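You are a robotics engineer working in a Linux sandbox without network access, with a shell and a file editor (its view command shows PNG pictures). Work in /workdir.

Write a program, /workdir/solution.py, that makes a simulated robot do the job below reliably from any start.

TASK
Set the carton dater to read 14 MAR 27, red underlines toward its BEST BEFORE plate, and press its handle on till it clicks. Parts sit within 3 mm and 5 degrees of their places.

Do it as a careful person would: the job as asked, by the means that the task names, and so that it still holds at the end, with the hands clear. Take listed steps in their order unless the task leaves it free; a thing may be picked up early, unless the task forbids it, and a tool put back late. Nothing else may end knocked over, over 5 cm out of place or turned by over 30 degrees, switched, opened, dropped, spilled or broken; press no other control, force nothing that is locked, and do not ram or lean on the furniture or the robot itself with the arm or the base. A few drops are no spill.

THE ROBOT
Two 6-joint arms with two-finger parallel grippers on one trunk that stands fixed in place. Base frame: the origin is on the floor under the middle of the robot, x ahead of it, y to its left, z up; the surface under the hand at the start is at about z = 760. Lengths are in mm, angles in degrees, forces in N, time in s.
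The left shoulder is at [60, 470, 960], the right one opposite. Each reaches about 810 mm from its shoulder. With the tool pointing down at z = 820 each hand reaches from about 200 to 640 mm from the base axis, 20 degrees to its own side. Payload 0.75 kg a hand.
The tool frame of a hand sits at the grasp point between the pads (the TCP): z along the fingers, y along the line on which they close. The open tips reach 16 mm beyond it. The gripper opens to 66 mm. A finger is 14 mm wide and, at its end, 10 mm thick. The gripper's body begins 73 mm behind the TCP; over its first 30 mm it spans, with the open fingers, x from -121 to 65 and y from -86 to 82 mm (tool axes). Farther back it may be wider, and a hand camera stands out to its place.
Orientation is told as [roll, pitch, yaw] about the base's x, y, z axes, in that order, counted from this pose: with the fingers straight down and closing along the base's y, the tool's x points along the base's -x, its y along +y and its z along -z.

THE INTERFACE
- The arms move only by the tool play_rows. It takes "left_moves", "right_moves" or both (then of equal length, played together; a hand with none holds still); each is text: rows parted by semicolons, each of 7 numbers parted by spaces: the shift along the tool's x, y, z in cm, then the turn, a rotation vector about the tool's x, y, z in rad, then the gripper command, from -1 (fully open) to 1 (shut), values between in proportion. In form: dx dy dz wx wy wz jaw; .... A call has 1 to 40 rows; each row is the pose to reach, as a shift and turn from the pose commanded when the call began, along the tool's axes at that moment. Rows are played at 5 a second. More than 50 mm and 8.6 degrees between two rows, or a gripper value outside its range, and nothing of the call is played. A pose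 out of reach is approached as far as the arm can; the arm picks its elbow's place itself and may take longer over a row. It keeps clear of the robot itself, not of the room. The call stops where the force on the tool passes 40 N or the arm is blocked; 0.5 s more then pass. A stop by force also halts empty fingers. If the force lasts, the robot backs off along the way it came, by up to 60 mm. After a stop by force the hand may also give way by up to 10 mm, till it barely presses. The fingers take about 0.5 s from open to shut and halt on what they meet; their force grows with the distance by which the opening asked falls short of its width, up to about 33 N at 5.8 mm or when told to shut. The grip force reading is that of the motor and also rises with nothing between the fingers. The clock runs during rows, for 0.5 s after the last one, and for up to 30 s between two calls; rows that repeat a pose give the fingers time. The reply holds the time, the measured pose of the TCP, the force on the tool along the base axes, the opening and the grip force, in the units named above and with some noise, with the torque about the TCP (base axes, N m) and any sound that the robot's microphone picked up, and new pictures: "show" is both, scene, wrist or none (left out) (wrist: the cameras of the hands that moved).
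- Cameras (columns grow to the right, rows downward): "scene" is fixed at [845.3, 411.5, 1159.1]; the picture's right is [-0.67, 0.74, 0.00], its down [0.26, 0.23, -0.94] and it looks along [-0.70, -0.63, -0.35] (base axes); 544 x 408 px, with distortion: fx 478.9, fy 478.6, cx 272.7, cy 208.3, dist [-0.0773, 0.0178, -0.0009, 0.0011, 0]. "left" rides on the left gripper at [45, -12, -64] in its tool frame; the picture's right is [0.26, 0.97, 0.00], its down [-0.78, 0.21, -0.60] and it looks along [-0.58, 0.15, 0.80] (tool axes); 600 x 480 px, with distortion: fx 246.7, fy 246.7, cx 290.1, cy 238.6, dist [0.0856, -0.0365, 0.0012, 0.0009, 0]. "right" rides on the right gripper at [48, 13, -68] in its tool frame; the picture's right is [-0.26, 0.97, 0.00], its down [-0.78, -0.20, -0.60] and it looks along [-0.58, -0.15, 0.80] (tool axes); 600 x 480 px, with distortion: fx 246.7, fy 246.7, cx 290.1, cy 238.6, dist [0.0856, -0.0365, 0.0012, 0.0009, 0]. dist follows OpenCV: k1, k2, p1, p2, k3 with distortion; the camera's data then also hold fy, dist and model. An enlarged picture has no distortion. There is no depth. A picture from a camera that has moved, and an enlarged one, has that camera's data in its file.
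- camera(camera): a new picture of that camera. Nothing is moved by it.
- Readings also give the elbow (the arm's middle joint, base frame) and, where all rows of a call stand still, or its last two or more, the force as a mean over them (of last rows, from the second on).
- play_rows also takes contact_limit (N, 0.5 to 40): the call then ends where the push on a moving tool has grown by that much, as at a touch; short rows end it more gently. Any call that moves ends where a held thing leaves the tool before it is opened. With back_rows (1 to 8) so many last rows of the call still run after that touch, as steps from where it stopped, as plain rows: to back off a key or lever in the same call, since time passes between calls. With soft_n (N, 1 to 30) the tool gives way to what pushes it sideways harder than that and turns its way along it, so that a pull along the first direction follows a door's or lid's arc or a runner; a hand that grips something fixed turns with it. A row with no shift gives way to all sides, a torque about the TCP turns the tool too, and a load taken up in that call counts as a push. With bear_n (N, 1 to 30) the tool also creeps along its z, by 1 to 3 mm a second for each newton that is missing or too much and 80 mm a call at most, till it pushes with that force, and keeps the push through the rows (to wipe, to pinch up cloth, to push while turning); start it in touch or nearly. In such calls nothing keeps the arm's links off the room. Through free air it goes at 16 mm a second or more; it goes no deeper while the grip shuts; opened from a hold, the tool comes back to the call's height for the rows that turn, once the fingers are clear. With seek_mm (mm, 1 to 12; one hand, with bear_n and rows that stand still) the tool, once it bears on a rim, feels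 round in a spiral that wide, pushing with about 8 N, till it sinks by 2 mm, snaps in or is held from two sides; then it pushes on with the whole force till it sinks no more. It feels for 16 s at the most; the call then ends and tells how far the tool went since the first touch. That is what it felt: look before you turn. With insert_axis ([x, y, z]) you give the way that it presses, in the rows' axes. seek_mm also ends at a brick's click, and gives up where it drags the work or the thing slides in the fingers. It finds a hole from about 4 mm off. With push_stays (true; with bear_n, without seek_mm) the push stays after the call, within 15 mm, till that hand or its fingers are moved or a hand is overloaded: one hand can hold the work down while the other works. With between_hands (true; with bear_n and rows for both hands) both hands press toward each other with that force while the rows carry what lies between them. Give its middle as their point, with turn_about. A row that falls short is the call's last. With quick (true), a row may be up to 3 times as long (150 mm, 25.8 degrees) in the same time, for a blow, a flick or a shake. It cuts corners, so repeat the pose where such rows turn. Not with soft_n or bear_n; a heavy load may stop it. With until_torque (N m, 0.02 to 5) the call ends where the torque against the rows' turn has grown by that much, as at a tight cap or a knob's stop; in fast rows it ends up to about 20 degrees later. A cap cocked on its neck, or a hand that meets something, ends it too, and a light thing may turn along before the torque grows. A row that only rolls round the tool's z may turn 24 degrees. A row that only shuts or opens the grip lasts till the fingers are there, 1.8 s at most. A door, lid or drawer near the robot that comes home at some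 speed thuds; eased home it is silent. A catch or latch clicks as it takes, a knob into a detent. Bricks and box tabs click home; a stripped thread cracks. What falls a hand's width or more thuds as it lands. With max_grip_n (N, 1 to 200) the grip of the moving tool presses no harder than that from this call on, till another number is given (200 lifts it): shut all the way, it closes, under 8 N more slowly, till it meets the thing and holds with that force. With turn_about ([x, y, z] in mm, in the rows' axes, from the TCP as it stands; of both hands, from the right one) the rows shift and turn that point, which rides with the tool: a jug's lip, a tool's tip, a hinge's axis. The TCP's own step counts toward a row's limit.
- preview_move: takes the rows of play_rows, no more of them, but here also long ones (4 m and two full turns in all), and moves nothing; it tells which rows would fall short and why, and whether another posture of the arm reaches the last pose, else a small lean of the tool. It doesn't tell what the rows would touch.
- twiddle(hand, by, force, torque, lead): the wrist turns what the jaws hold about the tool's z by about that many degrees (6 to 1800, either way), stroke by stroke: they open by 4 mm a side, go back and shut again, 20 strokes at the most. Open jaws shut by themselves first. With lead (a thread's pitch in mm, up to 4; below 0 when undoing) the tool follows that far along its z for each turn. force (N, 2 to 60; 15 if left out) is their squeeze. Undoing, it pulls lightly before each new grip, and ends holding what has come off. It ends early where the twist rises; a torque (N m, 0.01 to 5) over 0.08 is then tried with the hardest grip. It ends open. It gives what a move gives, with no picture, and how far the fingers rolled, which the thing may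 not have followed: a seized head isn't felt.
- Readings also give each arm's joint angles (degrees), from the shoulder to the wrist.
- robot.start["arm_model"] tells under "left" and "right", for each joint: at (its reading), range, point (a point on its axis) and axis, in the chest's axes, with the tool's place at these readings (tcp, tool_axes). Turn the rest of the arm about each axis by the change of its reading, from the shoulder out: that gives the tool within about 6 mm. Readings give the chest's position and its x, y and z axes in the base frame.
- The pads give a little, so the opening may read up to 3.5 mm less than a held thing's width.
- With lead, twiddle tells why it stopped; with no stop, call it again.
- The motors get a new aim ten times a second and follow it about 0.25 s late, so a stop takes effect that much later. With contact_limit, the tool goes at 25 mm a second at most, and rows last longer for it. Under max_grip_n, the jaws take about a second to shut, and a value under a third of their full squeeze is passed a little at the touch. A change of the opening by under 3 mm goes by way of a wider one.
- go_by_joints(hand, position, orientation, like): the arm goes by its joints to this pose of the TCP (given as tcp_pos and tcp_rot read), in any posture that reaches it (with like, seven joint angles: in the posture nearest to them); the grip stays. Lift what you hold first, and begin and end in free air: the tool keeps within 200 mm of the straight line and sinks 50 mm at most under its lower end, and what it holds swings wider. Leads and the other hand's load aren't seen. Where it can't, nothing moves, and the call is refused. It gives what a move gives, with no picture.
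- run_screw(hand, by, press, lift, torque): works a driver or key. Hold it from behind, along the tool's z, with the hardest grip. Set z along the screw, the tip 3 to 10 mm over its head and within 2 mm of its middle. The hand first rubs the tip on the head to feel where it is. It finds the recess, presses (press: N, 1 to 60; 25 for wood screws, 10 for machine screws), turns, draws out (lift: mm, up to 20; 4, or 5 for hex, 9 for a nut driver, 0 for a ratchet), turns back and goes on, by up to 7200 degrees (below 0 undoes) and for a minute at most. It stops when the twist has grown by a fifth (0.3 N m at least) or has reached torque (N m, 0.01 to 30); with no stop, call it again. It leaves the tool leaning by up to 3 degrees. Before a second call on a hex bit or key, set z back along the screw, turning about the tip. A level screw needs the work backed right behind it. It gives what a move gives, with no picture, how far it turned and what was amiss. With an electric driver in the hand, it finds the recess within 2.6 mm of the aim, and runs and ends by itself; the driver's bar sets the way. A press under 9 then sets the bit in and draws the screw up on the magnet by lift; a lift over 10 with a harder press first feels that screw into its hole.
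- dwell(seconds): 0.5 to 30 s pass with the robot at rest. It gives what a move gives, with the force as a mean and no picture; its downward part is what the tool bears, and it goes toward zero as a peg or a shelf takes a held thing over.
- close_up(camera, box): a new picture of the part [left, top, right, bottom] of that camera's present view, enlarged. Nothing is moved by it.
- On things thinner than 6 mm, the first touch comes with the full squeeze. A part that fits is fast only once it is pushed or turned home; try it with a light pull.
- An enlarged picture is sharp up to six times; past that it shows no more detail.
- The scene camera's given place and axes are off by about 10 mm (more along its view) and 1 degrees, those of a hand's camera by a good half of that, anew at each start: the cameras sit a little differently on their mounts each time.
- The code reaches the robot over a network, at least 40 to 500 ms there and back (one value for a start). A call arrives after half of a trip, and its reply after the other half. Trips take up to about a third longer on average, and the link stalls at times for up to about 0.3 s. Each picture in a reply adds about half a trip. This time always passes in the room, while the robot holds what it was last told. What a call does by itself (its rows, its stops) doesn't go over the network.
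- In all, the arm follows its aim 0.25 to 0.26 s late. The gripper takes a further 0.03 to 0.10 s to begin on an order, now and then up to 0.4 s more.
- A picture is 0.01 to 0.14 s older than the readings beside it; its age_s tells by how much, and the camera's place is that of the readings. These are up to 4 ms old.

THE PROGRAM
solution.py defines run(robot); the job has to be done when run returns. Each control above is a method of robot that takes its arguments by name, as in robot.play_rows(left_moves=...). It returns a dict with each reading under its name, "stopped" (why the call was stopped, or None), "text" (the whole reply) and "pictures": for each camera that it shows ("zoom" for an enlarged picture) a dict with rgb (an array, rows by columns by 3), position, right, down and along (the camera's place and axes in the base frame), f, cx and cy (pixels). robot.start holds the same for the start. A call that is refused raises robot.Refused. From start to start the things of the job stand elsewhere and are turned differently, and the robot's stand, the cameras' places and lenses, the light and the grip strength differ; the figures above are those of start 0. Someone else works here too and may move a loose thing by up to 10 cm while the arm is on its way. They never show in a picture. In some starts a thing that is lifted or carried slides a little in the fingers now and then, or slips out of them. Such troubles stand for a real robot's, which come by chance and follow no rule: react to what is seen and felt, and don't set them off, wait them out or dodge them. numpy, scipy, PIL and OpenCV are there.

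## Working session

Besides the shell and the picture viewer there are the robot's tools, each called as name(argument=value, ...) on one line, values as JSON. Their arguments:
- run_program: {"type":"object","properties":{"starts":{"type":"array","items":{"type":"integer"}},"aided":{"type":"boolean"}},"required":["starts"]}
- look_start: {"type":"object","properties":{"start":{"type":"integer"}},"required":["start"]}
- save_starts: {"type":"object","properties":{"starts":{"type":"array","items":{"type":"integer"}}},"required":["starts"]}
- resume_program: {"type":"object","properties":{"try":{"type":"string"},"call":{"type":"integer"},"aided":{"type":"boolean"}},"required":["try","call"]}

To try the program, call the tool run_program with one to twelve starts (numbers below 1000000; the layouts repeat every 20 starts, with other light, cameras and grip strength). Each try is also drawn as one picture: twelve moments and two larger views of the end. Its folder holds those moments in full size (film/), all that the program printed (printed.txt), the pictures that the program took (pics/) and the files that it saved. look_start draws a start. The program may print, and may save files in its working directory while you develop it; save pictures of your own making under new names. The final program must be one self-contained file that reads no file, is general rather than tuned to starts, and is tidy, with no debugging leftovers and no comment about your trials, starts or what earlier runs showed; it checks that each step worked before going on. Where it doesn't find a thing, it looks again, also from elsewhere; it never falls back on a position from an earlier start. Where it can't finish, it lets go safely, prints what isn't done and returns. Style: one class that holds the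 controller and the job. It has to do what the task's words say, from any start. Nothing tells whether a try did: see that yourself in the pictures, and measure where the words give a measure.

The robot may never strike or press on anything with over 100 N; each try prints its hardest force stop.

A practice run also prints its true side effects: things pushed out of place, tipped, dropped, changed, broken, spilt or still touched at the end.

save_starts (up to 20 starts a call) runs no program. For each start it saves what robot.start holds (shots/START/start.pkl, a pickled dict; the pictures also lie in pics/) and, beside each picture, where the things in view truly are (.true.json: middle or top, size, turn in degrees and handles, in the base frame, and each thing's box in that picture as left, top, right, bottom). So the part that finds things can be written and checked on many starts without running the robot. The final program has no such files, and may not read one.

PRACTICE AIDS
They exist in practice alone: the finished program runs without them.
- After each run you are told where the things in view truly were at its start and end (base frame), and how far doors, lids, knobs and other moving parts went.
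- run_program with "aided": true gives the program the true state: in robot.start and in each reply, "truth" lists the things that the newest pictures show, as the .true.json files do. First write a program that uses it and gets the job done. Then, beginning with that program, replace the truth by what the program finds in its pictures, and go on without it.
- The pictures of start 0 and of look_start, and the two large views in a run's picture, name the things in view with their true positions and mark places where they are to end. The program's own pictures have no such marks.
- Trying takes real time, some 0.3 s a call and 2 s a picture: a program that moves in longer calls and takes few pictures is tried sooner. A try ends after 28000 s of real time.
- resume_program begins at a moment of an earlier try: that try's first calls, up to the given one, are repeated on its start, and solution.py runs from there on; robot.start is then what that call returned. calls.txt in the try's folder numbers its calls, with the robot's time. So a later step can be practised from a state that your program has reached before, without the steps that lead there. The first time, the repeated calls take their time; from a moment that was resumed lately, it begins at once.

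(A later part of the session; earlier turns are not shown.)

```bash
cd /workdir; cat src/d_ctrl.py | head -330
```

```text
# ------------------------------------------------------------------------------------- grips
# A grip is the pose of the fingertips in a part's frame. Costs of 100 or more mean: it will not do.

FAR = 500.0  # farther from the robot than this, unknown things may stand on the table
BODY = box((-125, -86, -200), (64, 82, -89))  # the gripper's body, in the frame of the tips
PLATFORM = box((-400, -700, 0), (185, 700, 835))  # what the arms stand on
REGRASP = 45.0  # the cost of leaving a fallen part on its side for one more try


def grasp(depth, yaw, tilt, shift=0):
    """A grip at a depth under a part's top; shift and tilt go toward the camera's side of the hand."""
    return flat(0, 0, -depth, yaw) @ DOWN @ pose((shift, 0, 0), (0, -tilt, 0))


def grips(name):
    """The ways of holding a standing part, each with what speaks against it."""
    if name == "handle":
        return [(grasp(14, yaw, tilt, 10), 0) for yaw in (0, 180) for tilt in (0, 15, 30, -15)]
    return [(grasp(depth, yaw, tilt), (depth < 10) + 4 * (yaw % 180 > 0))
            for depth in (10, 7) for yaw in (0, 90, 180, 270) for tilt in (0, 15, 30, -15)]


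def righting_grips(name, where):
    """The same for a part that is askew: a block is held by its head or its ends, a lying handle by a post."""
    if name != "handle":
        by_head = [grasp(7, yaw, tilt) for yaw in (0, 90, 180, 270) for tilt in (*range(-180, 180, 10), -45, -35, 55)]
        by_ends = [flat(0, 0, -15.5, yaw) @ pose(turn=(roll, 0, 0)) for yaw in range(0, 360, 15) for roll in (-90, 90)]
        return [(grip @ pose((0, 0, beyond)), 2 * (beyond < 0)) for grip in by_head + by_ends for beyond in (3, -1)]
    if lean(where) < 45:
        return grips(name)
    return [(pose((x, 0, 0)) @ grasp(depth, yaw, side * tilt) @ pose((0, 0, 4)), 0)
            for x in (-49, 49) for yaw in (90, 270) for depth in (31, 32.5, 34, 35.5)
            for side in (-1, 1) for tilt in (68, 72, 80, 90, 100, 110, 120)]


def on_table(name, turned):
    """The pose in which a part, turned like this, touches the table over the origin."""
    where = pose(-turned[:3, 3]) @ turned
    return raised(where, TABLE - apply(where, corners(SHAPES[name].boxes))[:, 2].min())


def attitudes(name):
    """The poses in which a fallen part may be set on the table, each with the cost of what is left to do."""
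    if name == "handle":
        turns = [((side * tilt, 0, 0), cost) for tilt, cost in ((6, 1), (12, 3), (99, REGRASP)) for side in (-1, 1)]
    else:
        turns = [(tilt * axis, cost) for tilt, cost in ((10, 2), (82, REGRASP), (105, REGRASP)) for axis in RING[::2]]
    return [(on_table(name, pose(turn=turn)), cost) for turn, cost in [((0, 0, 0), 0)] + turns]


def breadth(name, grip):
    """How wide a part is between the fingers."""
    return grip[:3, 1] ** 2 @ ((9.3, 19.7, 19.2) if name == "handle" else (20.2, 26.2, 31.0))


def opening(name, grip):
    """How far the fingers open around a part; a fallen block may have little room beside it."""
    return breadth(name, grip) + (17 if name == "handle" else 12 if lean(grip @ DOWN) < 37 else 9)


def way_off(name, where, grip):
    """The shift by which the open fingers leave a part: upward, unless the handle's bar is over them."""
    if name == "handle" and lean(where) < 45 < lean(grip @ DOWN):
        return -40 * unit((where @ grip)[:3, 2] * (1, 1, 0))
    return np.array([0, 0, 32.0])


FINGER_GRID = np.array([(x, side, out * max(10, 1.5 + 0.4 * up), up)
                        for up in (0, 4, 9, 14, 20, 26, 38, 52) for side in (-1, 1) for out in (0, 1)
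                        for x in (-max(7, 5 + 0.32 * up), 0, max(7, 5 + 0.22 * up))])
BODY_POINTS = np.array([*itertools.product(np.linspace(-125, 64, 5), np.linspace(-86, 82, 5), (-89, -119)),
                        *((62, y, -72) for y in (-34, 0, 34))])  # the last three are on the camera


def hand_points(width):
    """Points on the fingers and on the gripper's body, in the frame of the tips."""
    x, side, out, up = FINGER_GRID.T
    return np.r_[np.c_[x, side * (width / 2 + out), -up], BODY_POINTS]


def slant(tips):
    """The cost of leaning the hand."""
    angle = lean(tips @ DOWN)
    return (angle / 18) ** 2 if angle < 63 else 200.0


def cramping(name, where, grip, others):
    """The cost of having little room for the hand at a part, and on its way off."""
    tips, shift = where @ grip, way_off(name, where, grip)
    points = np.vstack([apply(tips, hand_points(opening(name, grip))) + share * shift for share in (0, 0.2, 0.5, 1)])
    room = gap(points, SHAPES[name], where) if lean(where) > 45 else np.inf
    points = np.r_[points, apply(tips, hand_points(breadth(name, grip)))]
    body = apply(tips, BODY_POINTS)
    room = min(room, points[:, 2].min() - TABLE, (body[:, 2].min() - TABLE - 8) / 4)
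    for form, other in others:
        room = min(room, gap(points, form, other), distance(apply(inv(tips) @ other, corners(form.boxes)), BODY))
    exposed = points if askew(where) else body
    overreach = exposed[exposed[:, 2] < TABLE + 70, 0].max(initial=FAR) - FAR
    return 100 * (room < 0.5) + max(0, 3.5 - room) ** 2 + (overreach / 4) ** 2


# --------------------------------------------------------------------------------------- job

CLEAR_HEIGHT = TABLE + 85  # whatever travels stays above this
CARRY_HEIGHT = TABLE + 52  # but a load goes lower where it can, so that it would not fall far
FINEST = np.array([0.05, 0, 0, 0.12, 0.12, 0.35])  # smaller turns of the joints are not tried
SHOULDER_ONLY = np.arange(6) == 1
RELAY = 10.0  # the cost of putting a part down and taking it again
STILL = (8, 8, 4, 0.3, 0.3, 8)  # spread of the pose of a part that stands level
LOOSE = (8, 8, 8, 4, 4, 4)  # and of one that is askew
IN_HAND = np.array([(4, 0.5, 4), (0.7, 8, 0.7)])  # the pads leave a part free to slide and to pivot only
NEARBY = offsets((7, 1), (7, 1), (9, 4.5), (6, 3))
CLOSE_BY = offsets((3, 0.6), (3, 0.6), (2, 2), (1.5, 1.5))
TRIALS = ((0, 0), (0, 0), (1.3, 0), (-1.3, 0), (0, 1.3), (0, -1.3), (2.2, 0), (-2.2, 0))  # aims at a hole, in turn
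SLID = offsets((9, 1), z=(9, 1), turn=(24, 3), axis=(0, 1, 0))
MISHAPS = (RuntimeError, ValueError, cv2.error)  # a step has failed, or a picture was of no use


class Dater:
    """Controls both arms and does the job. A step that goes wrong raises RuntimeError."""

    def __init__(self, robot):
        self.robot = robot
        self.reply = robot.start
        self.things = {}  # the poses of the loose parts that are known
        self.traces = {}  # where the parts that are lost were last
        self.strays = set()  # the parts that have been lost, and so may have fallen over
        self.attempts = {name: [] for name in SEATS}  # the closing axes with which a part was not got hold of
        self.fitted = []
        self.clicked = False
        self.sightings = []
        self.taken_spots = []
        self.ground = None  # the table is known to reach as far as this box
        self.arms = [self.new_arm(hand) for hand in HANDS]

    def new_arm(self, hand):
        picture = self.reply["pictures"][hand]
        given = inv(read_pose(self.reply, hand)) @ self.camera_pose(picture)
        camera = pose((47.5, -12.6 * SIDE[hand], -68))
        camera[:3, :3] = given[:3, :3]
        return SimpleNamespace(
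            hand=hand, command=None, width=66.0, trail=np.array([FRICTION, FRICTION]), offsets=np.zeros(6),
            given=given, camera=inv(TIPS) @ camera, mount=np.zeros(3), balance=np.ones(3),
            lens=(picture["f"], np.array([picture["cx"], picture["cy"]])), holds=None, hold=None,
            origin=None, nearness=0.0, catches=0, righting=False, stopped=False)

    def call(self, control, **arguments):
        """Uses one of the robot's controls, and listens for the handle's catch."""
        try:
            reply = getattr(self.robot, control)(**arguments)
        except self.robot.Refused as refusal:
            raise RuntimeError(f"{control} was refused: {refusal}") from None
        if set(DATE) <= set(self.fitted):
            self.clicked |= any(sound in str(reply.get("heard")) for sound in ("snap", "click"))
        return reply

    # ------------------------------------------------------------------------------ moving

    def joints(self, arm):
        return backward(arm.hand, read_pose(self.reply, arm.hand))

    def tips_at(self, arm, joints):
        return forward(arm.hand, joints + arm.offsets) @ TIPS

    def tips(self, arm):
        return self.tips_at(arm, self.joints(arm))

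    def solve(self, arm, tips):
        return backward(arm.hand, tips @ inv(TIPS)) - arm.offsets

    def strain(self, arm, tips):
        """How awkward a pose is for an arm: 0 if it is easy, 100 or more if it is out of reach."""
        _, shoulder, elbow, roll, pitch, spin = self.solve(arm, tips)
        within = 31 < elbow < 160 and shoulder < 66 and abs(roll) < 85 and 12 < pitch < 120 and abs(spin) < 168
        clear = distance(apply(tips, BODY_POINTS), PLATFORM) > 10 and tips[0, 3] > PLATFORM.high[0] + 35
        return (100 * (not (within and clear)) + (max(0, 62 - elbow) / 10) ** 2
                + (max(0, abs(spin) - 145) / 20) ** 2 + (max(0, 35 - pitch) / 15) ** 2)

    def aim(self, arm, joints, ways=np.zeros(6)):
        """The command that brings the soft joints here when they come by these ways (-1, 0 or 1)."""
        spread = size((forward(arm.hand, joints)[:3, 3] - SHOULDER[arm.hand])[:2])
        sag = np.array([0, -spread / 310, -0.35, 0, 0, 0])
        falling, rising = arm.trail
        return joints + sag + np.where(ways > 0, rising, np.where(ways < 0, -falling, (rising - falling) / 2))

    def anchor(self, arm, joints):
        """Goes by joints, which makes the commanded pose known again."""
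        command = self.aim(arm, joints)
        tool = forward(arm.hand, command)
        angles = Rotation.from_matrix((tool @ DOWN)[:3, :3]).as_euler("xyz", degrees=True)
        self.reply = self.call("go_by_joints", hand=arm.hand, position=tool[:3, 3].tolist(),
                               orientation=angles.tolist(), like=list(self.reply[arm.hand + "_joint angles"]))
        arm.command, arm.stopped = command, False

    def play(self, arm, commands):
        """Plays joint commands as rows, with further rows where a step would be too long."""
        rows, last = [], arm.command
        for command in commands:
            step = twist(inv(forward(arm.hand, last)) @ forward(arm.hand, command))
            count = 1 + int(max(size(step[:3]) / 46, size(step[3:]) / 8.2))
            rows += [last + (command - last) * (index + 1) / count for index in range(count)]
            last = command
        jaw = 1 - arm.width / 33
        while rows:
            count = 1
            while count < min(40, len(rows)) and abs(rows[count] - arm.command).sum() < 170:
                count += 1
            origin = inv(forward(arm.hand, arm.command))
            steps = [twist(origin @ forward(arm.hand, row)) for row in rows[:count]]
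            text = "; ".join(" ".join(f"{value:.5f}" for value in (*step[:3] / 10, *np.radians(step[3:]), jaw))
                             for step in steps)
            self.reply = self.call("play_rows", **{arm.hand + "_moves": text}, show="none")
            arm.command, rows = rows[count - 1], rows[count:]
            if self.reply["stopped"]:
                arm.command, arm.stopped = self.aim(arm, self.joints(arm)), True
                raise RuntimeError(f"the {arm.hand} arm was {self.reply['stopped']}")

    def learn(self, arm, aimed, ways):
        """Learns the friction from how far the joints have stayed short in free air."""
        short = (aimed - self.joints(arm)) * ways
        arm.trail += 0.6 * np.clip(short, -FRICTION, FRICTION) * [ways < 0, ways > 0]
        arm.trail = np.clip(arm.trail, -0.2 * FRICTION, 3 * FRICTION)

    def follow(self, arm, path, free=True):
        """Leads the joints along a path against their friction."""
        steps = np.diff([self.joints(arm)] + path, axis=0)
        steps[-1] = steps[-3:].sum(0)
        ways = np.sign(steps) * (abs(steps) > 0.01)
        commands = [self.aim(arm, joints, way) for joints, way in zip(path, ways)]
        self.play(arm, commands + commands[-1:] * 2 + [self.aim(arm, path[-1])])
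        if free:
            self.learn(arm, path[-1], ways[-1])

    def nudge(self, arm, turn, free=True):
        """Turns some joints a little, and leaves the others to their friction."""
        aimed, ways = self.joints(arm) + turn, np.sign(turn)
        push, rest = (np.where(ways, self.aim(arm, aimed, way), arm.command) for way in (ways, 0 * ways))
        self.play(arm, [push] * 3 + [rest])
        if free:
            self.learn(arm, aimed, ways)

    def line(self, arm, start, goal, step):
        """Joint angles along a straight line of the fingertips, setting off and arriving gently."""
        first, last = self.solve(arm, start), self.solve(arm, goal)
        count = 1 + int(1.5 * max(size(goal[:3, 3] - start[:3, 3]) / step, size(twist(inv(start) @ goal)[3:]) / 7.5,
                                  abs(last - first).max() / 7.5))
        path = []
        for share in np.linspace(0, 1, count + 1)[1:]:
            share = share**2 * (3 - 2 * share)
            between = self.tips_at(arm, first + share * (last - first))
            between[:3, 3] = start[:3, 3] + share * (goal[:3, 3] - start[:3, 3])
            path.append(self.solve(arm, between))
        return path

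    def move(self, arm, goal, step=12.0, free=True):
        self.follow(arm, self.line(arm, self.tips(arm), goal, step), free)

    def lowest(self, arm, tips):
        """The height of the lowest point of a hand and of what it holds."""
        points = hand_points(arm.width)
        if arm.holds:
            points = np.r_[points, apply(arm.hold, corners(SHAPES[arm.holds].boxes))]
        return apply(tips, points)[:, 2].min()

    def travel(self, arm, goal):
        """Goes up, across and down to the goal, once the other arm has made room."""
        other = self.arms[arm is self.arms[0]]
        if self.tips(other)[1, 3] * SIDE[other.hand] < 330:
            self.park(other)
        self.cross(arm, goal)

    def safe_height(self, arm, start, goal):
        """How high a hand and its load have to stay on their way."""
        if not arm.holds or arm.righting:
            return CLEAR_HEIGHT
        load = np.vstack([apply(self.tips_at(arm, joints) @ arm.hold, corners(SHAPES[arm.holds].boxes))
                          for joints in self.line(arm, start, goal, 20.0)])
        tall = [where[:2, 3] for where in self.things.values() if where[2, 3] > CARRY_HEIGHT - 8]
        if load[:, 0].max() > FAR or load[:, 0].min() < PLATFORM.high[0] + 20:
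            return CLEAR_HEIGHT
        return CLEAR_HEIGHT if any(size(load[:, :2] - spot).min() < 110 for spot in tall) else CARRY_HEIGHT

    def route(self, arm, start, goal, height, bulge):
        """Joint angles for the way up to a height, across in a bow toward the shoulder, and down."""
        def lifted(tips):
            return raised(tips, max(0, height - self.lowest(arm, tips)))

        straight = self.line(arm, lifted(start), lifted(goal), 16.0 if arm.holds else 40.0)
        inward = bulge * unit((SHOULDER[arm.hand] - start[:3, 3]) * (1, 1, 0))
        across = [self.solve(arm, lifted(pose(np.sin(angle) * inward) @ self.tips_at(arm, joints)))
                  for angle, joints in zip(np.linspace(0, np.pi, len(straight) + 1)[1:], straight)]
        return self.line(arm, start, lifted(start), 20.0) + across + self.line(arm, lifted(goal), goal, 20.0)

    def cross(self, arm, goal):
        """Goes to the goal by the straightest safe way that the joints' ranges allow."""
        start = self.tips(arm)
        if size(goal[:2, 3] - start[:2, 3]) > 12 or size(twist(inv(start) @ goal)[3:]) > 10:
            routes = [self.route(arm, start, goal, self.safe_height(arm, start, goal), 0)]
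            routes += [self.route(arm, start, goal, CLEAR_HEIGHT, bulge) for bulge in (50, 100)]
            path = min(routes, key=lambda route: abs(route - np.clip(route, *RANGES)).max() // 2)
        else:
            path = self.line(arm, start, goal, 20.0)
        self.follow(arm, path)
        if size(self.tips(arm)[:3, 3] - goal[:3, 3]) > 20:
            arm.stopped = True
            raise RuntimeError(f"the {arm.hand} arm did not get where it should")

    def resting(self, arm):
        return flat(340, 380 * SIDE[arm.hand], 960) @ DOWN

    def park(self, arm):
        self.cross(arm, self.resting(arm))

    def miss(self, arm, joints, goal, point):
        """How far a point that rides with the tips is from its goal: x, y, z and yaw."""
        tips = self.tips_at(arm, joints)
        return np.r_[apply(goal, point) - apply(tips, point), twist(goal @ inv(tips))[5]]

    def correction(self, arm, goal, point):
        """The turns of the joints that take that miss away; the elbow is too coarse for this."""
        joints, trials = self.joints(arm), np.diag((1, 1, 0, 0.4, 1, 1))
        miss = self.miss(arm, joints, goal, point)
        slopes = np.array([miss - self.miss(arm, joints + trial, goal, point) for trial in trials]).T
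        turn = np.linalg.lstsq(slopes, miss, rcond=None)[0] @ trials
        return turn * (abs(turn) > FINEST)

    def line_up(self, arm, goal, point=(0, 0, 0)):
        """Brings the hand to where the shoulder alone would lower it onto the goal."""
        for _ in range(8):
            turn = self.correction(arm, goal, point) * ~SHOULDER_ONLY
```

```bash
cd /workdir; cat src/d_ctrl.py | tail -n +331
```

```text
            if not turn.any():
                return
            self.nudge(arm, turn)

    def lower(self, arm, goal, entry, point=(0, 0, 0), overshoot=0.0):
        """Lowers the hand, most exactly at the height of entry, till it is at the goal or is held up.

        Tells how far above the goal it stays.
        """
        def step(to):
            return self.correction(arm, raised(goal, max(to, -overshoot)), point) * SHOULDER_ONLY

        def height():
            return -self.miss(arm, self.joints(arm), goal, point)[2]

        self.line_up(arm, raised(goal, entry), point)
        self.nudge(arm, step(entry - 5), free=False)
        stalls = 0
        while height() > 1.5 - overshoot / 2 and stalls < 3:
            last = height()
            level = last if arm.holds else max(0, last - 4.5)  # a held part is led by its hole
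            sideways = self.correction(arm, raised(goal, level), point) * ~SHOULDER_ONLY
            self.nudge(arm, step(last - 4.5 - 1.5 * stalls) + sideways, free=False)
            stalls = stalls + 1 if last - height() < 0.7 else 0
        return height()

    def set_jaws(self, arm, width):
        if width != arm.width:
            arm.width = width
            self.play(arm, [arm.command] * 3)

    # ----------------------------------------------------------------------------- looking

    def camera_pose(self, picture):
        matrix = pose(picture["position"])
        matrix[:3, :3] = Rotation.from_matrix(np.c_[picture["right"], picture["down"], picture["along"]]).as_matrix()
        return matrix

    def eye(self, arm, tips):
        return tips @ pose(turn=arm.mount) @ arm.camera

    def photograph(self, arm, points=None):
        """Takes the whole picture, or an enlarged one of these points."""
        low, extent = np.zeros(2), np.array([600.0, 480.0])
        if points is not None:
            focal, centre = arm.lens
            seen = apply(inv(self.eye(arm, self.tips(arm))), points)
            spots = np.clip(seen[:, :2] / np.maximum(seen[:, 2:], 1) * focal * 1.03 + centre, 0, extent)
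            part = extent * np.clip((np.ptp(spots, axis=0) / extent).max(), 0.18, 1)
            low, extent = np.clip((spots.min(0) + spots.max(0) - part) / 2, 0, extent - part), part
        reply = self.call("close_up", camera=arm.hand, box=[int(value) for value in (*low, *(low + extent))])
        return reply["pictures"]["zoom"]

    def view_of(self, arm, picture):
        joints = backward(arm.hand, self.camera_pose(picture) @ inv(arm.given))
        tips = self.tips_at(arm, joints)
        view = SimpleNamespace(image=(picture["rgb"] * arm.balance).astype(np.float32), focal=picture["f"],
                               centre=np.array([picture["cx"], picture["cy"]]), pose=self.eye(arm, tips),
                               tips=tips, joints=joints)
        view.mask = finger_mask(view, tips, self.reply[arm.hand + "_grip_width"])
        return view

    def look(self, arm, point, radius):
        return self.view_of(arm, self.photograph(arm, point + radius * RING))

    def look_at(self, arm, points, where, margin):
        """An enlarged view of some points of a part, with a margin around them."""
        points = apply(where, points)
        return self.view_of(arm, self.photograph(arm, np.vstack([points + shift for shift in margin * RING])))

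    def vantage(self, arm, point, reach, turn=0.0):
        """A pose from which the camera has a free view of a point, leaning as little as it may."""
        x, y = point[:2] - SHOULDER[arm.hand][:2]
        stand_off = flat(0, 0, 0, turn) @ DOWN @ pose(np.array([0.26, 0, -1]) * reach - arm.camera[:3, 3])
        choices = [flat(*point, np.degrees(np.arctan2(y, x))) @ pose(turn=(0, -tilt, 0)) @ stand_off
                   for tilt in range(0, 50, 7)]
        choices = [raised(tips, max(0, CLEAR_HEIGHT - self.lowest(arm, tips))) for tips in choices]
        costs = [self.strain(arm, tips) + 0.3 * index for index, tips in enumerate(choices)]
        return choices[np.argmin(costs)] if min(costs) < 50 else None

    def watch(self, point, reach, turn=0.0):
        """Takes a camera, if it may be that of an empty hand, to a view of a point. Tells whose it is."""
        for arm in sorted(self.arms, key=lambda arm: (arm.holds is not None, size(point - SHOULDER[arm.hand]))):
            tips = self.vantage(arm, point, reach, turn)
            if tips is not None:
                self.travel(arm, tips)
                self.set_jaws(arm, 0.0 if arm.holds else 66.0)
                return arm
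        return None

    def places(self, name):
        return [self.things["frame"] @ seat for seat in SEATS[name]]

    def form(self, name):
        return frame_with(self.fitted) if name == "frame" else SHAPES[name]

    def known(self, but=None):
        """The shapes and poses of the parts that stand about."""
        return [(self.form(name), where) for name, where in self.things.items() if name != but]

    def others(self, name, arm, view):
        """The parts that may hide a part in this view."""
        held = [] if arm.holds in (None, name) else [(SHAPES[arm.holds], view.tips @ arm.hold)]
        return self.known(name) + held

    def track(self, arm, view, name, guess, grid, spread=STILL):
        """Measures a part that is within a grid of offsets from the guess."""
        form = BLANK if arm.righting and name in GLYPHS else self.form(name)
        others = self.others(name, arm, view)
        edges = visible_edges(form, guess, view, others)
        edges = edges[~blind(view, project(view, apply(guess, edges[:, :3])))] if len(edges) else edges
        starts = [guess, *best_offsets(view, guess, edges, grid, 0.7)[:7:3]] if len(edges) > 20 else [guess]
        fits = []
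        for start in starts:
            fit = SimpleNamespace(pose=start)
            for reaches in ((2, 1.2), (0.7, 0.4, 0.4)):
                fit = fit_edges(view, fit.pose, visible_edges(form, fit.pose, view, others), reaches, spread, guess)
            fits.append(fit)
        return max(fits, key=lambda fit: fit.count)

    def forget(self, name, trace):
        self.things.pop(name, None)
        self.traces[name] = trace[:3, 3]
        self.strays.add(name)

    def lose(self, name):
        self.forget(name, self.things[name])
        raise RuntimeError(f"part {name} is not where it was expected")

    def observe(self, arm, view, name, grid):
        """Measures a loose part anew, and forgets it if it is gone."""
        where = self.things[name]
        tilt = inv(levelled(where)) @ where
        fit = self.track(arm, view, name, where, inv(tilt) @ grid @ tilt, LOOSE if askew(where) else STILL)
        if fit.score < (0.5 if askew(where) else 0.65) or not reads(view, name, fit.pose):
            self.lose(name)
        self.things[name] = settled(view, SHAPES[name], fit.pose)

    def check_hold(self, arm):
        """Measures how the held part sits between the fingers; if that fails, it is to be set down anew."""
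        view = self.look_at(arm, corners(SHAPES[arm.holds].boxes), self.tips(arm) @ arm.hold, 8)
        spread = np.sqrt(IN_HAND**2 @ arm.hold[:3, :3] ** 2).ravel()
        fit = self.track(arm, view, arm.holds, view.tips @ arm.hold, inv(arm.hold) @ SLID @ arm.hold, spread)
        if fit.score > 0.55:
            ray = apply(fit.pose, (0, 0, -SHAPES[arm.holds].height)) - view.pose[:3, 3]
            arm.hold = inv(view.tips) @ pose(ray / abs(ray[2]) * arm.nearness) @ fit.pose
        elif not arm.righting:
            arm.righting = True
            raise RuntimeError(f"part {arm.holds} is not seen to sit well between the fingers")

    def is_free(self, arm, view, points):
        """Whether nothing coloured shows at these points of the table, as far as the hand lets them be seen."""
        for form, where in self.others(None, arm, view)[-1:]:
            for part in form.boxes:
                points = points[~behind(part, apply(inv(where), view.pose[:3, 3]), apply(inv(where), points), 3)]
        spots = project(view, points)
        colours = sample(view.image, spots[None])[0][~blind(view, spots)]
        table = np.median(view.image[view.mask == 0], axis=0).mean()
        return np.sum((np.ptp(colours, axis=1) > 0.25 * colours.max(1)) & (colours.max(1) > 0.35 * table)) < 8

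    def scan(self, arm, view):
        """Notes every loose part that this view shows standing."""
        busy = self.fitted + [other.holds for other in self.arms]
        for name in ("frame", "case", "handle"):
            fit = None if name in busy else find_large(view, name, self.form(name), 0.5, self.others(name, arm, view))
            if fit is not None and (name != "handle" or rests(SHAPES[name], fit.pose, self.known(name))):
                self.things[name] = levelled(fit.pose)
        for block in find_blocks(view, TABLE + 36):
            fit = None if block.name in busy else self.track(arm, view, block.name, block.pose, NEARBY)
            if fit is not None and fit.score > 0.65:
                self.things[block.name] = levelled(fit.pose)

    def seek_fallen(self, arm, view, name):
        """Looks for a part that may lie anyhow or stand on another; what may be a block gets a closer look."""
        hints = [self.things[name]] if name in self.things else [
            block.pose for height in (50, 65) for block in find_blocks(view, TABLE + height) if block.name == name]
        points = [on_plane(view, patch, TABLE + 20).mean(0) for patch in wooden_patches(view, self.known(name))]
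        points = [hint[:3, 3] for hint in hints] or sorted(points, key=lambda point: size(point - self.traces[name]))
        for view in [view] if name == "handle" else (self.look(arm, point, 40) for point in points[:4]):
            fit = find_fallen(view, name, self.others(name, arm, view), hints)
            if fit is not None:
                self.things[name] = settled(view, SHAPES[name], fit.pose)
                return

    def search(self, name):
        """Looks where a part was last, then ever farther from there and from changing sides."""
        trace = self.traces.get(name, np.array([380.0, 0.0, TABLE]))[:2]
        spots = [trace] * 3 + sorted((np.array([x, y]) for x in (310, 430) for y in range(-480, 481, 120)),
                                     key=lambda spot: size(spot - trace))
        for spot, turn in zip(spots, itertools.cycle((0, 70, -70, 0))):
            point = np.r_[spot, TABLE + 25]
            arm = self.watch(point, 270, turn)
            if arm:
                view = self.look(arm, point, 140)
                self.scan(arm, view)
                if name != "frame" and name in self.strays:
                    self.seek_fallen(arm, view, name)
            if name in self.things:
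                return
        raise RuntimeError(f"part {name} was not found")

    # -------------------------------------------------------------------------- calibrating

    def calibrate(self):
        for arm in self.arms:
            self.anchor(arm, self.solve(arm, raised(self.resting(arm), 40)))
        for arm in self.arms:
            pictures = []
            for x, y, z, yaw in ((330, 330, 1020, 0), (440, 240, 1000, -20), (330, 120, 1010, -20)):
                self.travel(arm, flat(x, y * SIDE[arm.hand], z, yaw * SIDE[arm.hand]) @ DOWN)
                pictures.append(self.photograph(arm))
            self.calibrate_camera(arm, pictures)
            for picture, name in itertools.product(pictures, ("frame", "case", "handle")):
                self.sight(arm, self.view_of(arm, picture), name)
        for name in ("frame", "case"):
            if name not in self.things:
                self.search(name)
        for arm in self.arms[::-1]:
            near, far = sorted(("frame", "case"), key=lambda name: size(self.things[name][:3, 3] - SHOULDER[arm.hand]))
            for name, reach, turn in ((far, 270, 0), (near, 280, 0), (near, 200, 125), (near, 250, 65),
                                      (near, 200, 0), (near, 250, -65), (near, 200, -125)):
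                tips = self.vantage(arm, self.things[name][:3, 3], reach, turn)
                if tips is not None:
                    self.travel(arm, tips)
                    if not self.sight(arm, self.look(arm, self.things[name][:3, 3], 115), name):
                        self.sight(arm, self.view_of(arm, self.photograph(arm)), name)
        self.traces = dict.fromkeys(DATE, self.things["case"][:3, 3])
        if "handle" in self.things:
            self.traces["handle"] = self.things.pop("handle")[:3, 3]

    def survey(self):
        """Finds the handle and the blocks, and notes what stretch of the table the parts stand on."""
        for name in ("handle", "MAR"):
            if name not in self.things:
                self.search(name)
        points = np.vstack([apply(where, corners(form.boxes)) for form, where in self.known()])
        self.ground = box(points.min(0), (np.inf, points[:, 1].max(), np.inf))

    def calibrate_camera(self, arm, pictures):
        """Takes the colour balance from the table and the camera's place from the fingers."""
        colours = np.vstack([picture["rgb"][:200:4, ::4].reshape(-1, 3) for picture in pictures]).astype(float)
        white = np.median(colours[colours.sum(1) >= np.median(colours.sum(1))], axis=0)
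        arm.balance = white.mean() / white
        view = self.view_of(arm, pictures[0])
        brightest = np.max([picture["rgb"] for picture in pictures], axis=0)
        view.image, view.mask, view.pose = 16 * np.sqrt(brightest.astype(np.float32)), 0 * view.mask, arm.camera
        edges = finger_edges(self.reply[arm.hand + "_grip_width"])
        fits = [fit_edges(view, start, edges, (2.5, 1.5, 0.8, 0.6), (9, 9, 9, 0.3, 0.3, 0.3))
                for start in best_offsets(view, np.eye(4), edges, offsets((21, 1.5), (21, 1.5), (24, 2)), 0.9)[:8]]
        arm.camera = pose(-max(fits, key=lambda fit: fit.count).pose[:3, 3]) @ arm.camera

    def sight(self, arm, view, name):
        """Looks for a large part; the frame and the case serve as landmarks for the calibration."""
        fit = find_large(view, name, SHAPES[name], 6.0)
        if fit is None or fit.count < 0.65 * len(fit.edges):
            return False
        if name == "handle":
            self.things[name] = levelled(fit.pose)
            return True
        new = SimpleNamespace(name=name, pose=fit.pose)
        marks = [new] + [sighting.mark for sighting in self.sightings if sighting.mark.name == name]
        sighting = SimpleNamespace(arm=arm, joints=view.joints, seen=inv(view.pose) @ fit.pose, mark=marks[-1])
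        self.sightings.append(sighting)
        self.adjust()
        error = self.disagreement(sighting)
        if size(error[:2]) > 10 + abs(error[2]):  # someone has moved it
            sighting.mark, new.pose = new, fit.pose
            self.adjust()
        return True

    def disagreement(self, sighting):
        seen = self.eye(sighting.arm, self.tips_at(sighting.arm, sighting.joints)) @ sighting.seen
        error = inv(sighting.mark.pose) @ seen
        return twist(error @ flat(0, 0, 0, 180 * (sighting.mark.name == "case" and error[0, 0] < 0)))

    def adjust(self):
        """Fits the joints' offsets and the cameras' turns so that the sightings agree and lie level."""
        marks = list({id(sighting.mark): sighting.mark for sighting in self.sightings}.values())

        def misses(values, tolerance):
            for arm, own in zip(self.arms, values[:18].reshape(2, 9)):
                arm.offsets, arm.mount = own[:6], own[6:]
            for mark, (x, y, yaw) in zip(marks, values[18:].reshape(-1, 3)):
                self.things[mark.name] = mark.pose = flat(x, y, TABLE + SHAPES[mark.name].height, yaw)
            errors = np.array([self.disagreement(sighting) * 220 / size(sighting.seen[:3, 3])
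                               for sighting in self.sightings]) / (1, 1, 1.5, 0.6, 0.5, 0.3)
            errors /= (1 + (size(errors)[:, None] / tolerance) ** 2) ** 0.4
            return np.r_[errors.ravel(), values[:18] / np.tile((2, 2, 2, 5, 5, 5, 0.8, 0.8, 0.8), 2)]

        values = np.concatenate([np.zeros(18)] + [np.r_[mark.pose[:2, 3], heading(mark.pose)] for mark in marks])
        for tolerance in (12.0, 4.0):
            values = least_squares(misses, values, x_scale="jac", max_nfev=12, args=(tolerance,)).x
        misses(values, 4.0)
```

```bash
cd /workdir; cat src/a_geo.py src/b_shapes.py
```

```text
"""Sets the carton dater to 14 MAR 27 and presses its handle on.

Each hand's camera and joint readings are first calibrated on the type case and the frame. Every
part is then measured from close by, fitting its edges in an enlarged picture, before it is taken
and before it is put in. A part that the hand at the frame cannot reach is passed over by way of a
free place on the table. Lengths are in mm, angles in degrees, poses are 4 x 4 matrices.
"""
import contextlib
import itertools
from types import SimpleNamespace

import cv2
import numpy as np
from scipy.optimize import least_squares
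from scipy.spatial.transform import Rotation

# ---------------------------------------------------------------------------------- geometry


def pose(shift=(0, 0, 0), turn=(0, 0, 0)):
    """The pose with this position and rotation vector."""
    matrix = np.eye(4)
    matrix[:3, :3] = cv2.Rodrigues(np.radians(np.array(turn, float)))[0]
    matrix[:3, 3] = shift
    return matrix


def flat(x, y, z, yaw=0.0):
    return pose((x, y, z), (0, 0, yaw))


def inv(matrix):
    result = np.eye(4)
    result[:3, :3] = matrix[:3, :3].T
    result[:3, 3] = -matrix[:3, :3].T @ matrix[:3, 3]
    return result


def apply(matrix, points):
    return np.asarray(points, float) @ matrix[:3, :3].T + matrix[:3, 3]


def twist(matrix):
    """Position and rotation vector of a pose, as six numbers."""
    return np.r_[matrix[:3, 3], Rotation.from_matrix(matrix[:3, :3]).as_rotvec(degrees=True)]


def raised(matrix, height):
    return pose((0, 0, height)) @ matrix


def heading(matrix):
    return np.degrees(np.arctan2(matrix[1, 0], matrix[0, 0]))


def lean(matrix):
    """The angle between a pose's z axis and the vertical."""
    return np.degrees(np.arccos(np.clip(matrix[2, 2], -1, 1)))


def askew(matrix):
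    return bool(lean(matrix) > 6)


def levelled(matrix):
    return flat(*matrix[:3, 3], heading(matrix))


def size(vector):
    return np.linalg.norm(vector, axis=-1)


def unit(vector):
    return vector / (size(vector)[..., None] + 1e-12)


RING = np.array([flat(0, 0, 0, yaw)[:3, 0] for yaw in range(0, 360, 45)])  # eight level directions


def offsets(x=(0, 1), y=(0, 1), z=(0, 1), turn=(0, 1), axis=(0, 0, 1)):
    """A grid of poses; shifts and the turn about the axis are given as (reach either way, step)."""
    axes = [np.arange(-reach, reach + step / 2, step) for reach, step in (x, y, z, turn)]
    grid = np.array(list(itertools.product(*axes)))
    poses = np.tile(np.eye(4), (len(grid), 1, 1))
    poses[:, :3, :3] = Rotation.from_rotvec(grid[:, 3:] * axis, degrees=True).as_matrix()
    poses[:, :3, 3] = grid[:, :3]
    return poses


# -------------------------------------------------------------------------------------- arms

HANDS = ("left", "right")
SIDE = {"left": 1, "right": -1}
SHOULDER = {hand: np.array([60.0, 470.0 * SIDE[hand], 960.0]) for hand in HANDS}
UPPER_ARM, ELBOW_SET, FOREARM, WRIST = 305.85, 11.227, 300.0, 199.75
DOWN = pose(turn=(0, 180, 0))
TIPS = pose((3.7, 0, 16))  # the middle between the fingertips, in the tool's frame
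RANGES = np.array([(-170, -100, 20, -170, 8, -172), (170, 69, 170, 170, 123, 172)])
FRICTION = np.array([0.17, 1.2, 0.4, 0.18, 0.25, 0.2])  # degrees by which a joint trails


def forward(hand, joints):
    """The tool's pose at these joint angles."""
    waist, shoulder, elbow, roll, pitch, spin = joints
    return (pose(SHOULDER[hand], (0, 0, waist)) @ pose(turn=(0, shoulder + ELBOW_SET, 0))
            @ pose((0, 0, UPPER_ARM), (0, elbow - ELBOW_SET, 0)) @ pose((0, 0, FOREARM), (0, 0, roll))
            @ pose(turn=(0, pitch, 0)) @ pose((0, 0, WRIST), (0, 0, spin)))


def backward(hand, tool):
    """The joint angles for this pose of the tool; beyond reach the arm is straight."""
    wrist = tool[:3, 3] - WRIST * tool[:3, 2] - SHOULDER[hand]
    span = size(wrist)
    inner = np.arccos(np.clip((UPPER_ARM**2 + span**2 - FOREARM**2) / (2 * UPPER_ARM * span), -1, 1))
    bend = np.arccos(np.clip((span**2 - UPPER_ARM**2 - FOREARM**2) / (2 * UPPER_ARM * FOREARM), -1, 1))
    waist = np.degrees(np.arctan2(wrist[1], wrist[0]))
    shoulder = np.degrees(np.arctan2(size(wrist[:2]), wrist[2]) - inner) - ELBOW_SET
    elbow = np.degrees(bend) + ELBOW_SET
    rest = inv(flat(0, 0, 0, waist) @ pose(turn=(0, shoulder + elbow, 0))) @ tool
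    wrist_angles = np.arctan2([rest[1, 2], size(rest[:2, 2]), rest[2, 1]],
                              [rest[0, 2], rest[2, 2], -rest[2, 0]])
    return np.r_[waist, shoulder, elbow, np.degrees(wrist_angles)]


def read_pose(reply, hand):
    tool = pose(reply[hand + "_tcp_pos"])
    tool[:3, :3] = Rotation.from_euler("xyz", reply[hand + "_tcp_rot"], degrees=True).as_matrix()
    return tool @ DOWN


# ------------------------------------------------------------------------------------- parts
# A part's origin is the middle of its top. Its edges are rows of twelve numbers: a point, the
# edge's direction, the way out across it, and a mix of colours that grows along that way (zeros
# where the background is unknown).

TABLE = 760.0
DATE = ("1", "4", "MAR", "2", "7")
POCKETS = [np.array([x, 6.0, 0.0]) for x in (-44, -22, 0, 22, 44)]
HEAD, SHANK, PEG = 14.5, 16.5, 10.0
BRIGHTER, LESS_RED, ANY = (0.33, 0.34, 0.33), (-0.4, 0.7, 0.3), (0, 0, 0)
GLYPHS = {  # outlines in tenths of a mm; holes run the other way round
    "1": "-12,101 -51,74 -51,49 -12,74 -12,-39 -52,-39 -52,-63 58,-63 58,-39 21,-39 21,101",
    "2": "-34,96 -49,81 -57,57 -26,55 -23,66 -8,78 3,78 17,71 20,50 8,31 -31,-3 -49,-23 -59,-40 -59,-63 55,-63 "
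         "55,-37 -22,-37 -14,-25 32,13 44,29 53,58 47,83 33,96 14,103 -12,102",
    "3": "-6,103 -27,99 -42,90 -53,76 -59,58 -28,56 -23,69 -8,78 5,78 16,71 21,59 19,46 4,34 -19,33 -19,8 5,8 "
         "18,2 24,-8 22,-27 11,-36 -5,-38 -22,-31 -29,-15 -61,-18 -55,-37 -41,-54 -22,-63 5,-65 36,-57 54,-34 "
         "55,-6 45,10 19,22 35,27 51,48 52,65 47,82 36,94 18,101",
    "4": "11,71 11,-6 -38,-6 | 41,101 6,101 -63,-6 -63,-29 11,-29 11,-63 41,-63 41,-29 64,-29 64,-6 41,-6",
    "7": "54,101 -57,101 -57,75 25,75 -5,30 -21,-2 -31,-34 -34,-63 0,-63 3,-32 12,-1 26,29 54,76",
    "9": "-6,78 6,77 15,71 23,49 18,28 -1,18 -18,23 -26,43 -22,67 | -7,103 -35,95 -49,81 -57,58 -57,32 -45,9 "
         "-22,-5 6,-2 24,11 20,-21 12,-34 0,-39 -16,-36 -26,-23 -55,-27 -48,-45 -22,-64 0,-65 27,-57 45,-35 55,0 "
         "56,35 49,70 41,86 19,100",
    "MAR": "3,32 11,9 -5,9 | 45,31 65,31 69,27 69,21 64,17 45,17 | -29,39 -41,39 -53,1 -65,39 -79,39 -79,-11 "
           "-70,-11 -70,26 -57,-11 -50,-11 -38,26 -38,-11 -29,-11 | -3,39 -21,-11 -11,-11 -7,2 13,2 18,-11 28,-11 "
           "9,39 | 36,39 36,-11 45,-11 45,9 58,9 70,-11 81,-11 68,10 75,14 79,21 79,29 76,35 66,39",
    "MAY": "9,32 17,9 1,9 | -25,40 -39,40 -51,1 -64,40 -78,40 -78,-13 -69,-13 -69,26 -55,-13 -47,-13 -34,26 "
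           "-34,-13 -25,-13 | 16,40 3,40 -17,-13 -6,-13 -1,1 20,1 25,-13 35,-13 | 82,40 71,40 57,17 44,40 34,40 "
           "52,9 52,-13 62,-13 62,9",
}
LETTERS = {
    "B": "0,0 49,0 63,5 71,13 73,22 68,37 56,44 64,50 68,61 66,72 59,80 45,84 0,84 | 17,52 17,71 41,71 48,68 "
         "51,61 49,55 44,52 | 17,14 17,37 45,37 52,34 55,26 53,18 46,14",
    "E": "0,0 67,0 67,14 17,14 17,35 61,35 61,49 17,49 17,71 64,71 64,84 0,84",
    "F": "0,0 17,0 17,30 60,30 60,44 17,44 17,71 61,71 61,84 0,84",
    "O": "42,-2 64,4 78,17 84,42 78,67 64,80 42,86 20,80 6,67 0,42 6,17 20,4 | 42,12 27,17 19,28 17,42 19,57 "
         "27,68 42,73 56,68 64,57 66,42 64,28 56,17",
    "R": "0,0 17,0 17,32 37,32 56,0 75,0 54,35 67,44 71,59 66,76 47,84 0,84 | 17,46 17,71 45,71 54,64 54,53 46,46",
    "T": "26,0 44,0 44,71 70,71 70,84 0,84 0,71 26,71",
}
LETTERING = zip("BETBEFORE", (-42.06, -33.39, -18.02, -6.68, 1.97, 9.97, 17.0, 26.68, 35.35))


def rectangle(left, right, front, back):
    return np.array([(left, front), (right, front), (right, back), (left, back)], float)


def outlines(text):
    return [np.array([corner.split(",") for corner in outline.split()], float) / 10 for outline in text.split("|")]


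def edge(start, end, out, colours, step):
    start, end = np.array(start, float), np.array(end, float)
    count = max(1, int(size(end - start) / step))
    along = (np.arange(count)[:, None] + 1) / (count + 1)
    return np.c_[start + along * (end - start), np.tile(np.r_[unit(end - start), out, colours], (count, 1))]


def outline_edges(corners, colours, step, height=0.0):
    """The edges of a flat figure whose corners run anticlockwise."""
    corners = np.c_[corners, np.full(len(corners), height)]
    return np.vstack([edge(a, b, unit(np.cross(b - a, (0, 0, 1))), colours, step)
                      for a, b in zip(corners, np.roll(corners, -1, axis=0))])


def box(low, high, radius=0.0, colours=None, wooden=False):
    """A box with rounded edges; its outline is fitted only if colours are given."""
    return SimpleNamespace(low=np.array(low, float), high=np.array(high, float), radius=radius,
                           colours=colours, wooden=wooden)


def shape(marks, boxes, step, details=()):
    marks = np.vstack([np.zeros((0, 12)), *marks])
    return SimpleNamespace(marks=marks, fine_marks=np.vstack([marks, *details]), boxes=boxes, step=step,
                           height=-min(part.low[2] for part in boxes))


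UNDERLINE = rectangle(-7.07, 7.07, -10.37, -8.8)
RUBBER = outline_edges(rectangle(-6.5, 6.5, -8.5, 8.5), LESS_RED, 1.0, -HEAD - SHANK)
BLOCK_BOXES = [box((-9.75, -12.97, -14), (9.75, 12.97, 0), 0.73, ANY, wooden=True),
               box((-7.65, -9.95, -29.4), (7.65, 9.95, -10), 0.1, ANY, wooden=True),
               box((-6.8, -8.8, -HEAD - SHANK), (6.8, 8.8, -29.4))]
SHAPES = {name: shape([outline_edges(UNDERLINE, LESS_RED, 0.6), RUBBER]
                      + [outline_edges(corners, BRIGHTER, 0.6) for corners in outlines(GLYPHS[name])],
                      BLOCK_BOXES, 1.0) for name in GLYPHS}
BLANK = shape([RUBBER], BLOCK_BOXES, 1.0)  # a fallen block, whose glyph may be either way round
SHAPES["frame"] = shape(
    [outline_edges(rectangle(-50, 50, -28, -13.05), LESS_RED, 1.5, 0.2)]
    + [outline_edges(rectangle(-8.77, 8.77, -10.8, 10.8) + pocket[:2], BRIGHTER, 1.5) for pocket in POCKETS],
    [box((-80, -30, -18), (80, 30, 0)), box((-72, 2, 0), (-64, 10, PEG)), box((64, 2, 0), (72, 10, PEG))], 1.5,
    [outline_edges(corners + (x, -24.75), -np.array(LESS_RED), 1.3, 0.2)
     for letter, x in LETTERING for corners in outlines(LETTERS[letter])])
SHAPES["case"] = shape([], [box((-88, -58, -14), (88, 58, 0), 0.5, BRIGHTER)], 3.0)
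SHAPES["handle"] = shape([], [
    box((-60, -9.85, -19.2), (60, 9.85, 0), 4.5, (-1, 1, 0)),
    box((-53.7, -4.8, -47), (-44.4, 4.8, -19), 0.5, BRIGHTER), box((44.4, -4.8, -47), (53.7, 4.8, -19), 0.5, BRIGHTER),
    box((-78, -14, -52.1), (78, 14, -46.8), 0.3, (1, -0.5, 0)),
    box((-78, -18, -67.1), (-58.2, 18, -52.5), 0.5, BRIGHTER), box((58.2, -18, -67.1), (78, 18, -52.5), 0.5, BRIGHTER),
], 1.5)
SEATS = {name: [pose(pocket + (0, 0, HEAD))] for name, pocket in zip(DATE, POCKETS)}  # places in the frame
SEATS["handle"] = [flat(0, 6, SHAPES["handle"].height, yaw) for yaw in (0, 180)]


def frame_with(names):
    """The shape of the frame with these blocks in it."""
    frame, head = SimpleNamespace(**vars(SHAPES["frame"])), BLOCK_BOXES[0]
    for seat in (SEATS[name][0][:3, 3] for name in names if name in DATE):
        frame.boxes = frame.boxes + [box(head.low + seat, head.high + seat, wooden=True)]
        frame.marks = np.r_[frame.marks, outline_edges(UNDERLINE + seat[:2], LESS_RED, 2.5, HEAD)]
    return frame


def corners(boxes, margin=0.0):
    return np.array([corner for part in boxes
                     for corner in itertools.product(*zip(part.low - margin, part.high + margin))])


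def distance(points, part):
    """How near the points come to a box."""
    return size(np.maximum(np.maximum(part.low - points, points - part.high) + part.radius, 0)).min() - part.radius


def gap(points, form, where):
    """How near the points come to a part."""
    points = apply(inv(where), points)
    return min(distance(points, part) for part in form.boxes)


def silhouette(part, eye, step, creases):
    """The outline of a box as it is seen from the eye, and if asked the creases within it."""
    low, high = part.low + part.radius, part.high - part.radius
    edges = [np.zeros((0, 12))]
    for axis in range(3):
        across = np.eye(3)[[(axis + 1) % 3, (axis + 2) % 3]]
        for signs in itertools.product((-1, 1), repeat=2):
            faces = across * np.array(signs)[:, None]
            start = np.where(faces.sum(0) > 0, high, low)
            facing = faces @ (eye - start) > part.radius
            if facing[0] != facing[1] or (creases and facing[0]):
                out = unit(np.cross(np.eye(3)[axis], eye - start))
                out *= np.sign(out @ faces.sum(0))
                start = start + part.radius * (unit(faces.sum(0)) if facing.all() else out)
                edges.append(edge(start, start + (high - low) * np.eye(3)[axis], out, part.colours, step))
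    return np.vstack(edges)


def behind(part, eye, points, margin):
    """Which points a box, grown by the margin, hides from the eye."""
    rays = points - eye + 1e-9
    near, far = (part.low - margin - eye) / rays, (part.high + margin - eye) / rays
    entry, leave = np.minimum(near, far).max(1), np.maximum(near, far).min(1)
    return (entry < leave) & (entry < 1) & (leave > 0)


def visible_edges(form, where, view, others=(), fine=True):
    """The edges of a part that neither it nor one of the others, (shape, pose), hides."""
    eye = apply(inv(where), view.pose[:3, 3])
    groups = [(None, form.fine_marks if fine else form.marks)]
    groups += [(part, silhouette(part, eye, form.step, part.wooden and lean(where) > 50))
               for part in form.boxes if part.colours is not None]
    edges = np.vstack([rows[~np.any([behind(part, eye, rows[:, :3], -0.1 if owner is None else 0.3)
                                     & (part is not owner) for part in form.boxes], axis=0)]
                       for owner, rows in groups])
    for other, other_pose in others:
        for part in other.boxes:
            edges = edges[~behind(part, apply(inv(other_pose), view.pose[:3, 3]),
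                                  apply(inv(other_pose) @ where, edges[:, :3]), 0.6)]
    return edges


def finger_lines(width, length):
    """For each finger, the four corners of its outline in the frame of the tips."""
    for side in (1, -1):
        far = np.array([-4.98, side * (width - 0.26) / 2, 0])
        near = far + (9.96, side * 1.46, 0)
        yield side, np.array([far + length * np.array([-0.32, side * 0.08, -1]), far, near,
                              near + length * np.array([0.22, side * 0.40, -1])])


def finger_edges(width):
    edges = []
    for side, (far_root, far, near, near_root) in finger_lines(width, 20):
        edges += [edge(far, far + (9.96, 0, 0), (0, -side, 1), BRIGHTER, 0.8),
                  edge(far, far_root, (0, -side, 0), BRIGHTER, 1.4),
                  edge(near, near_root, (1, 0, 1), BRIGHTER, 1.4)]
    return np.vstack(edges)
```

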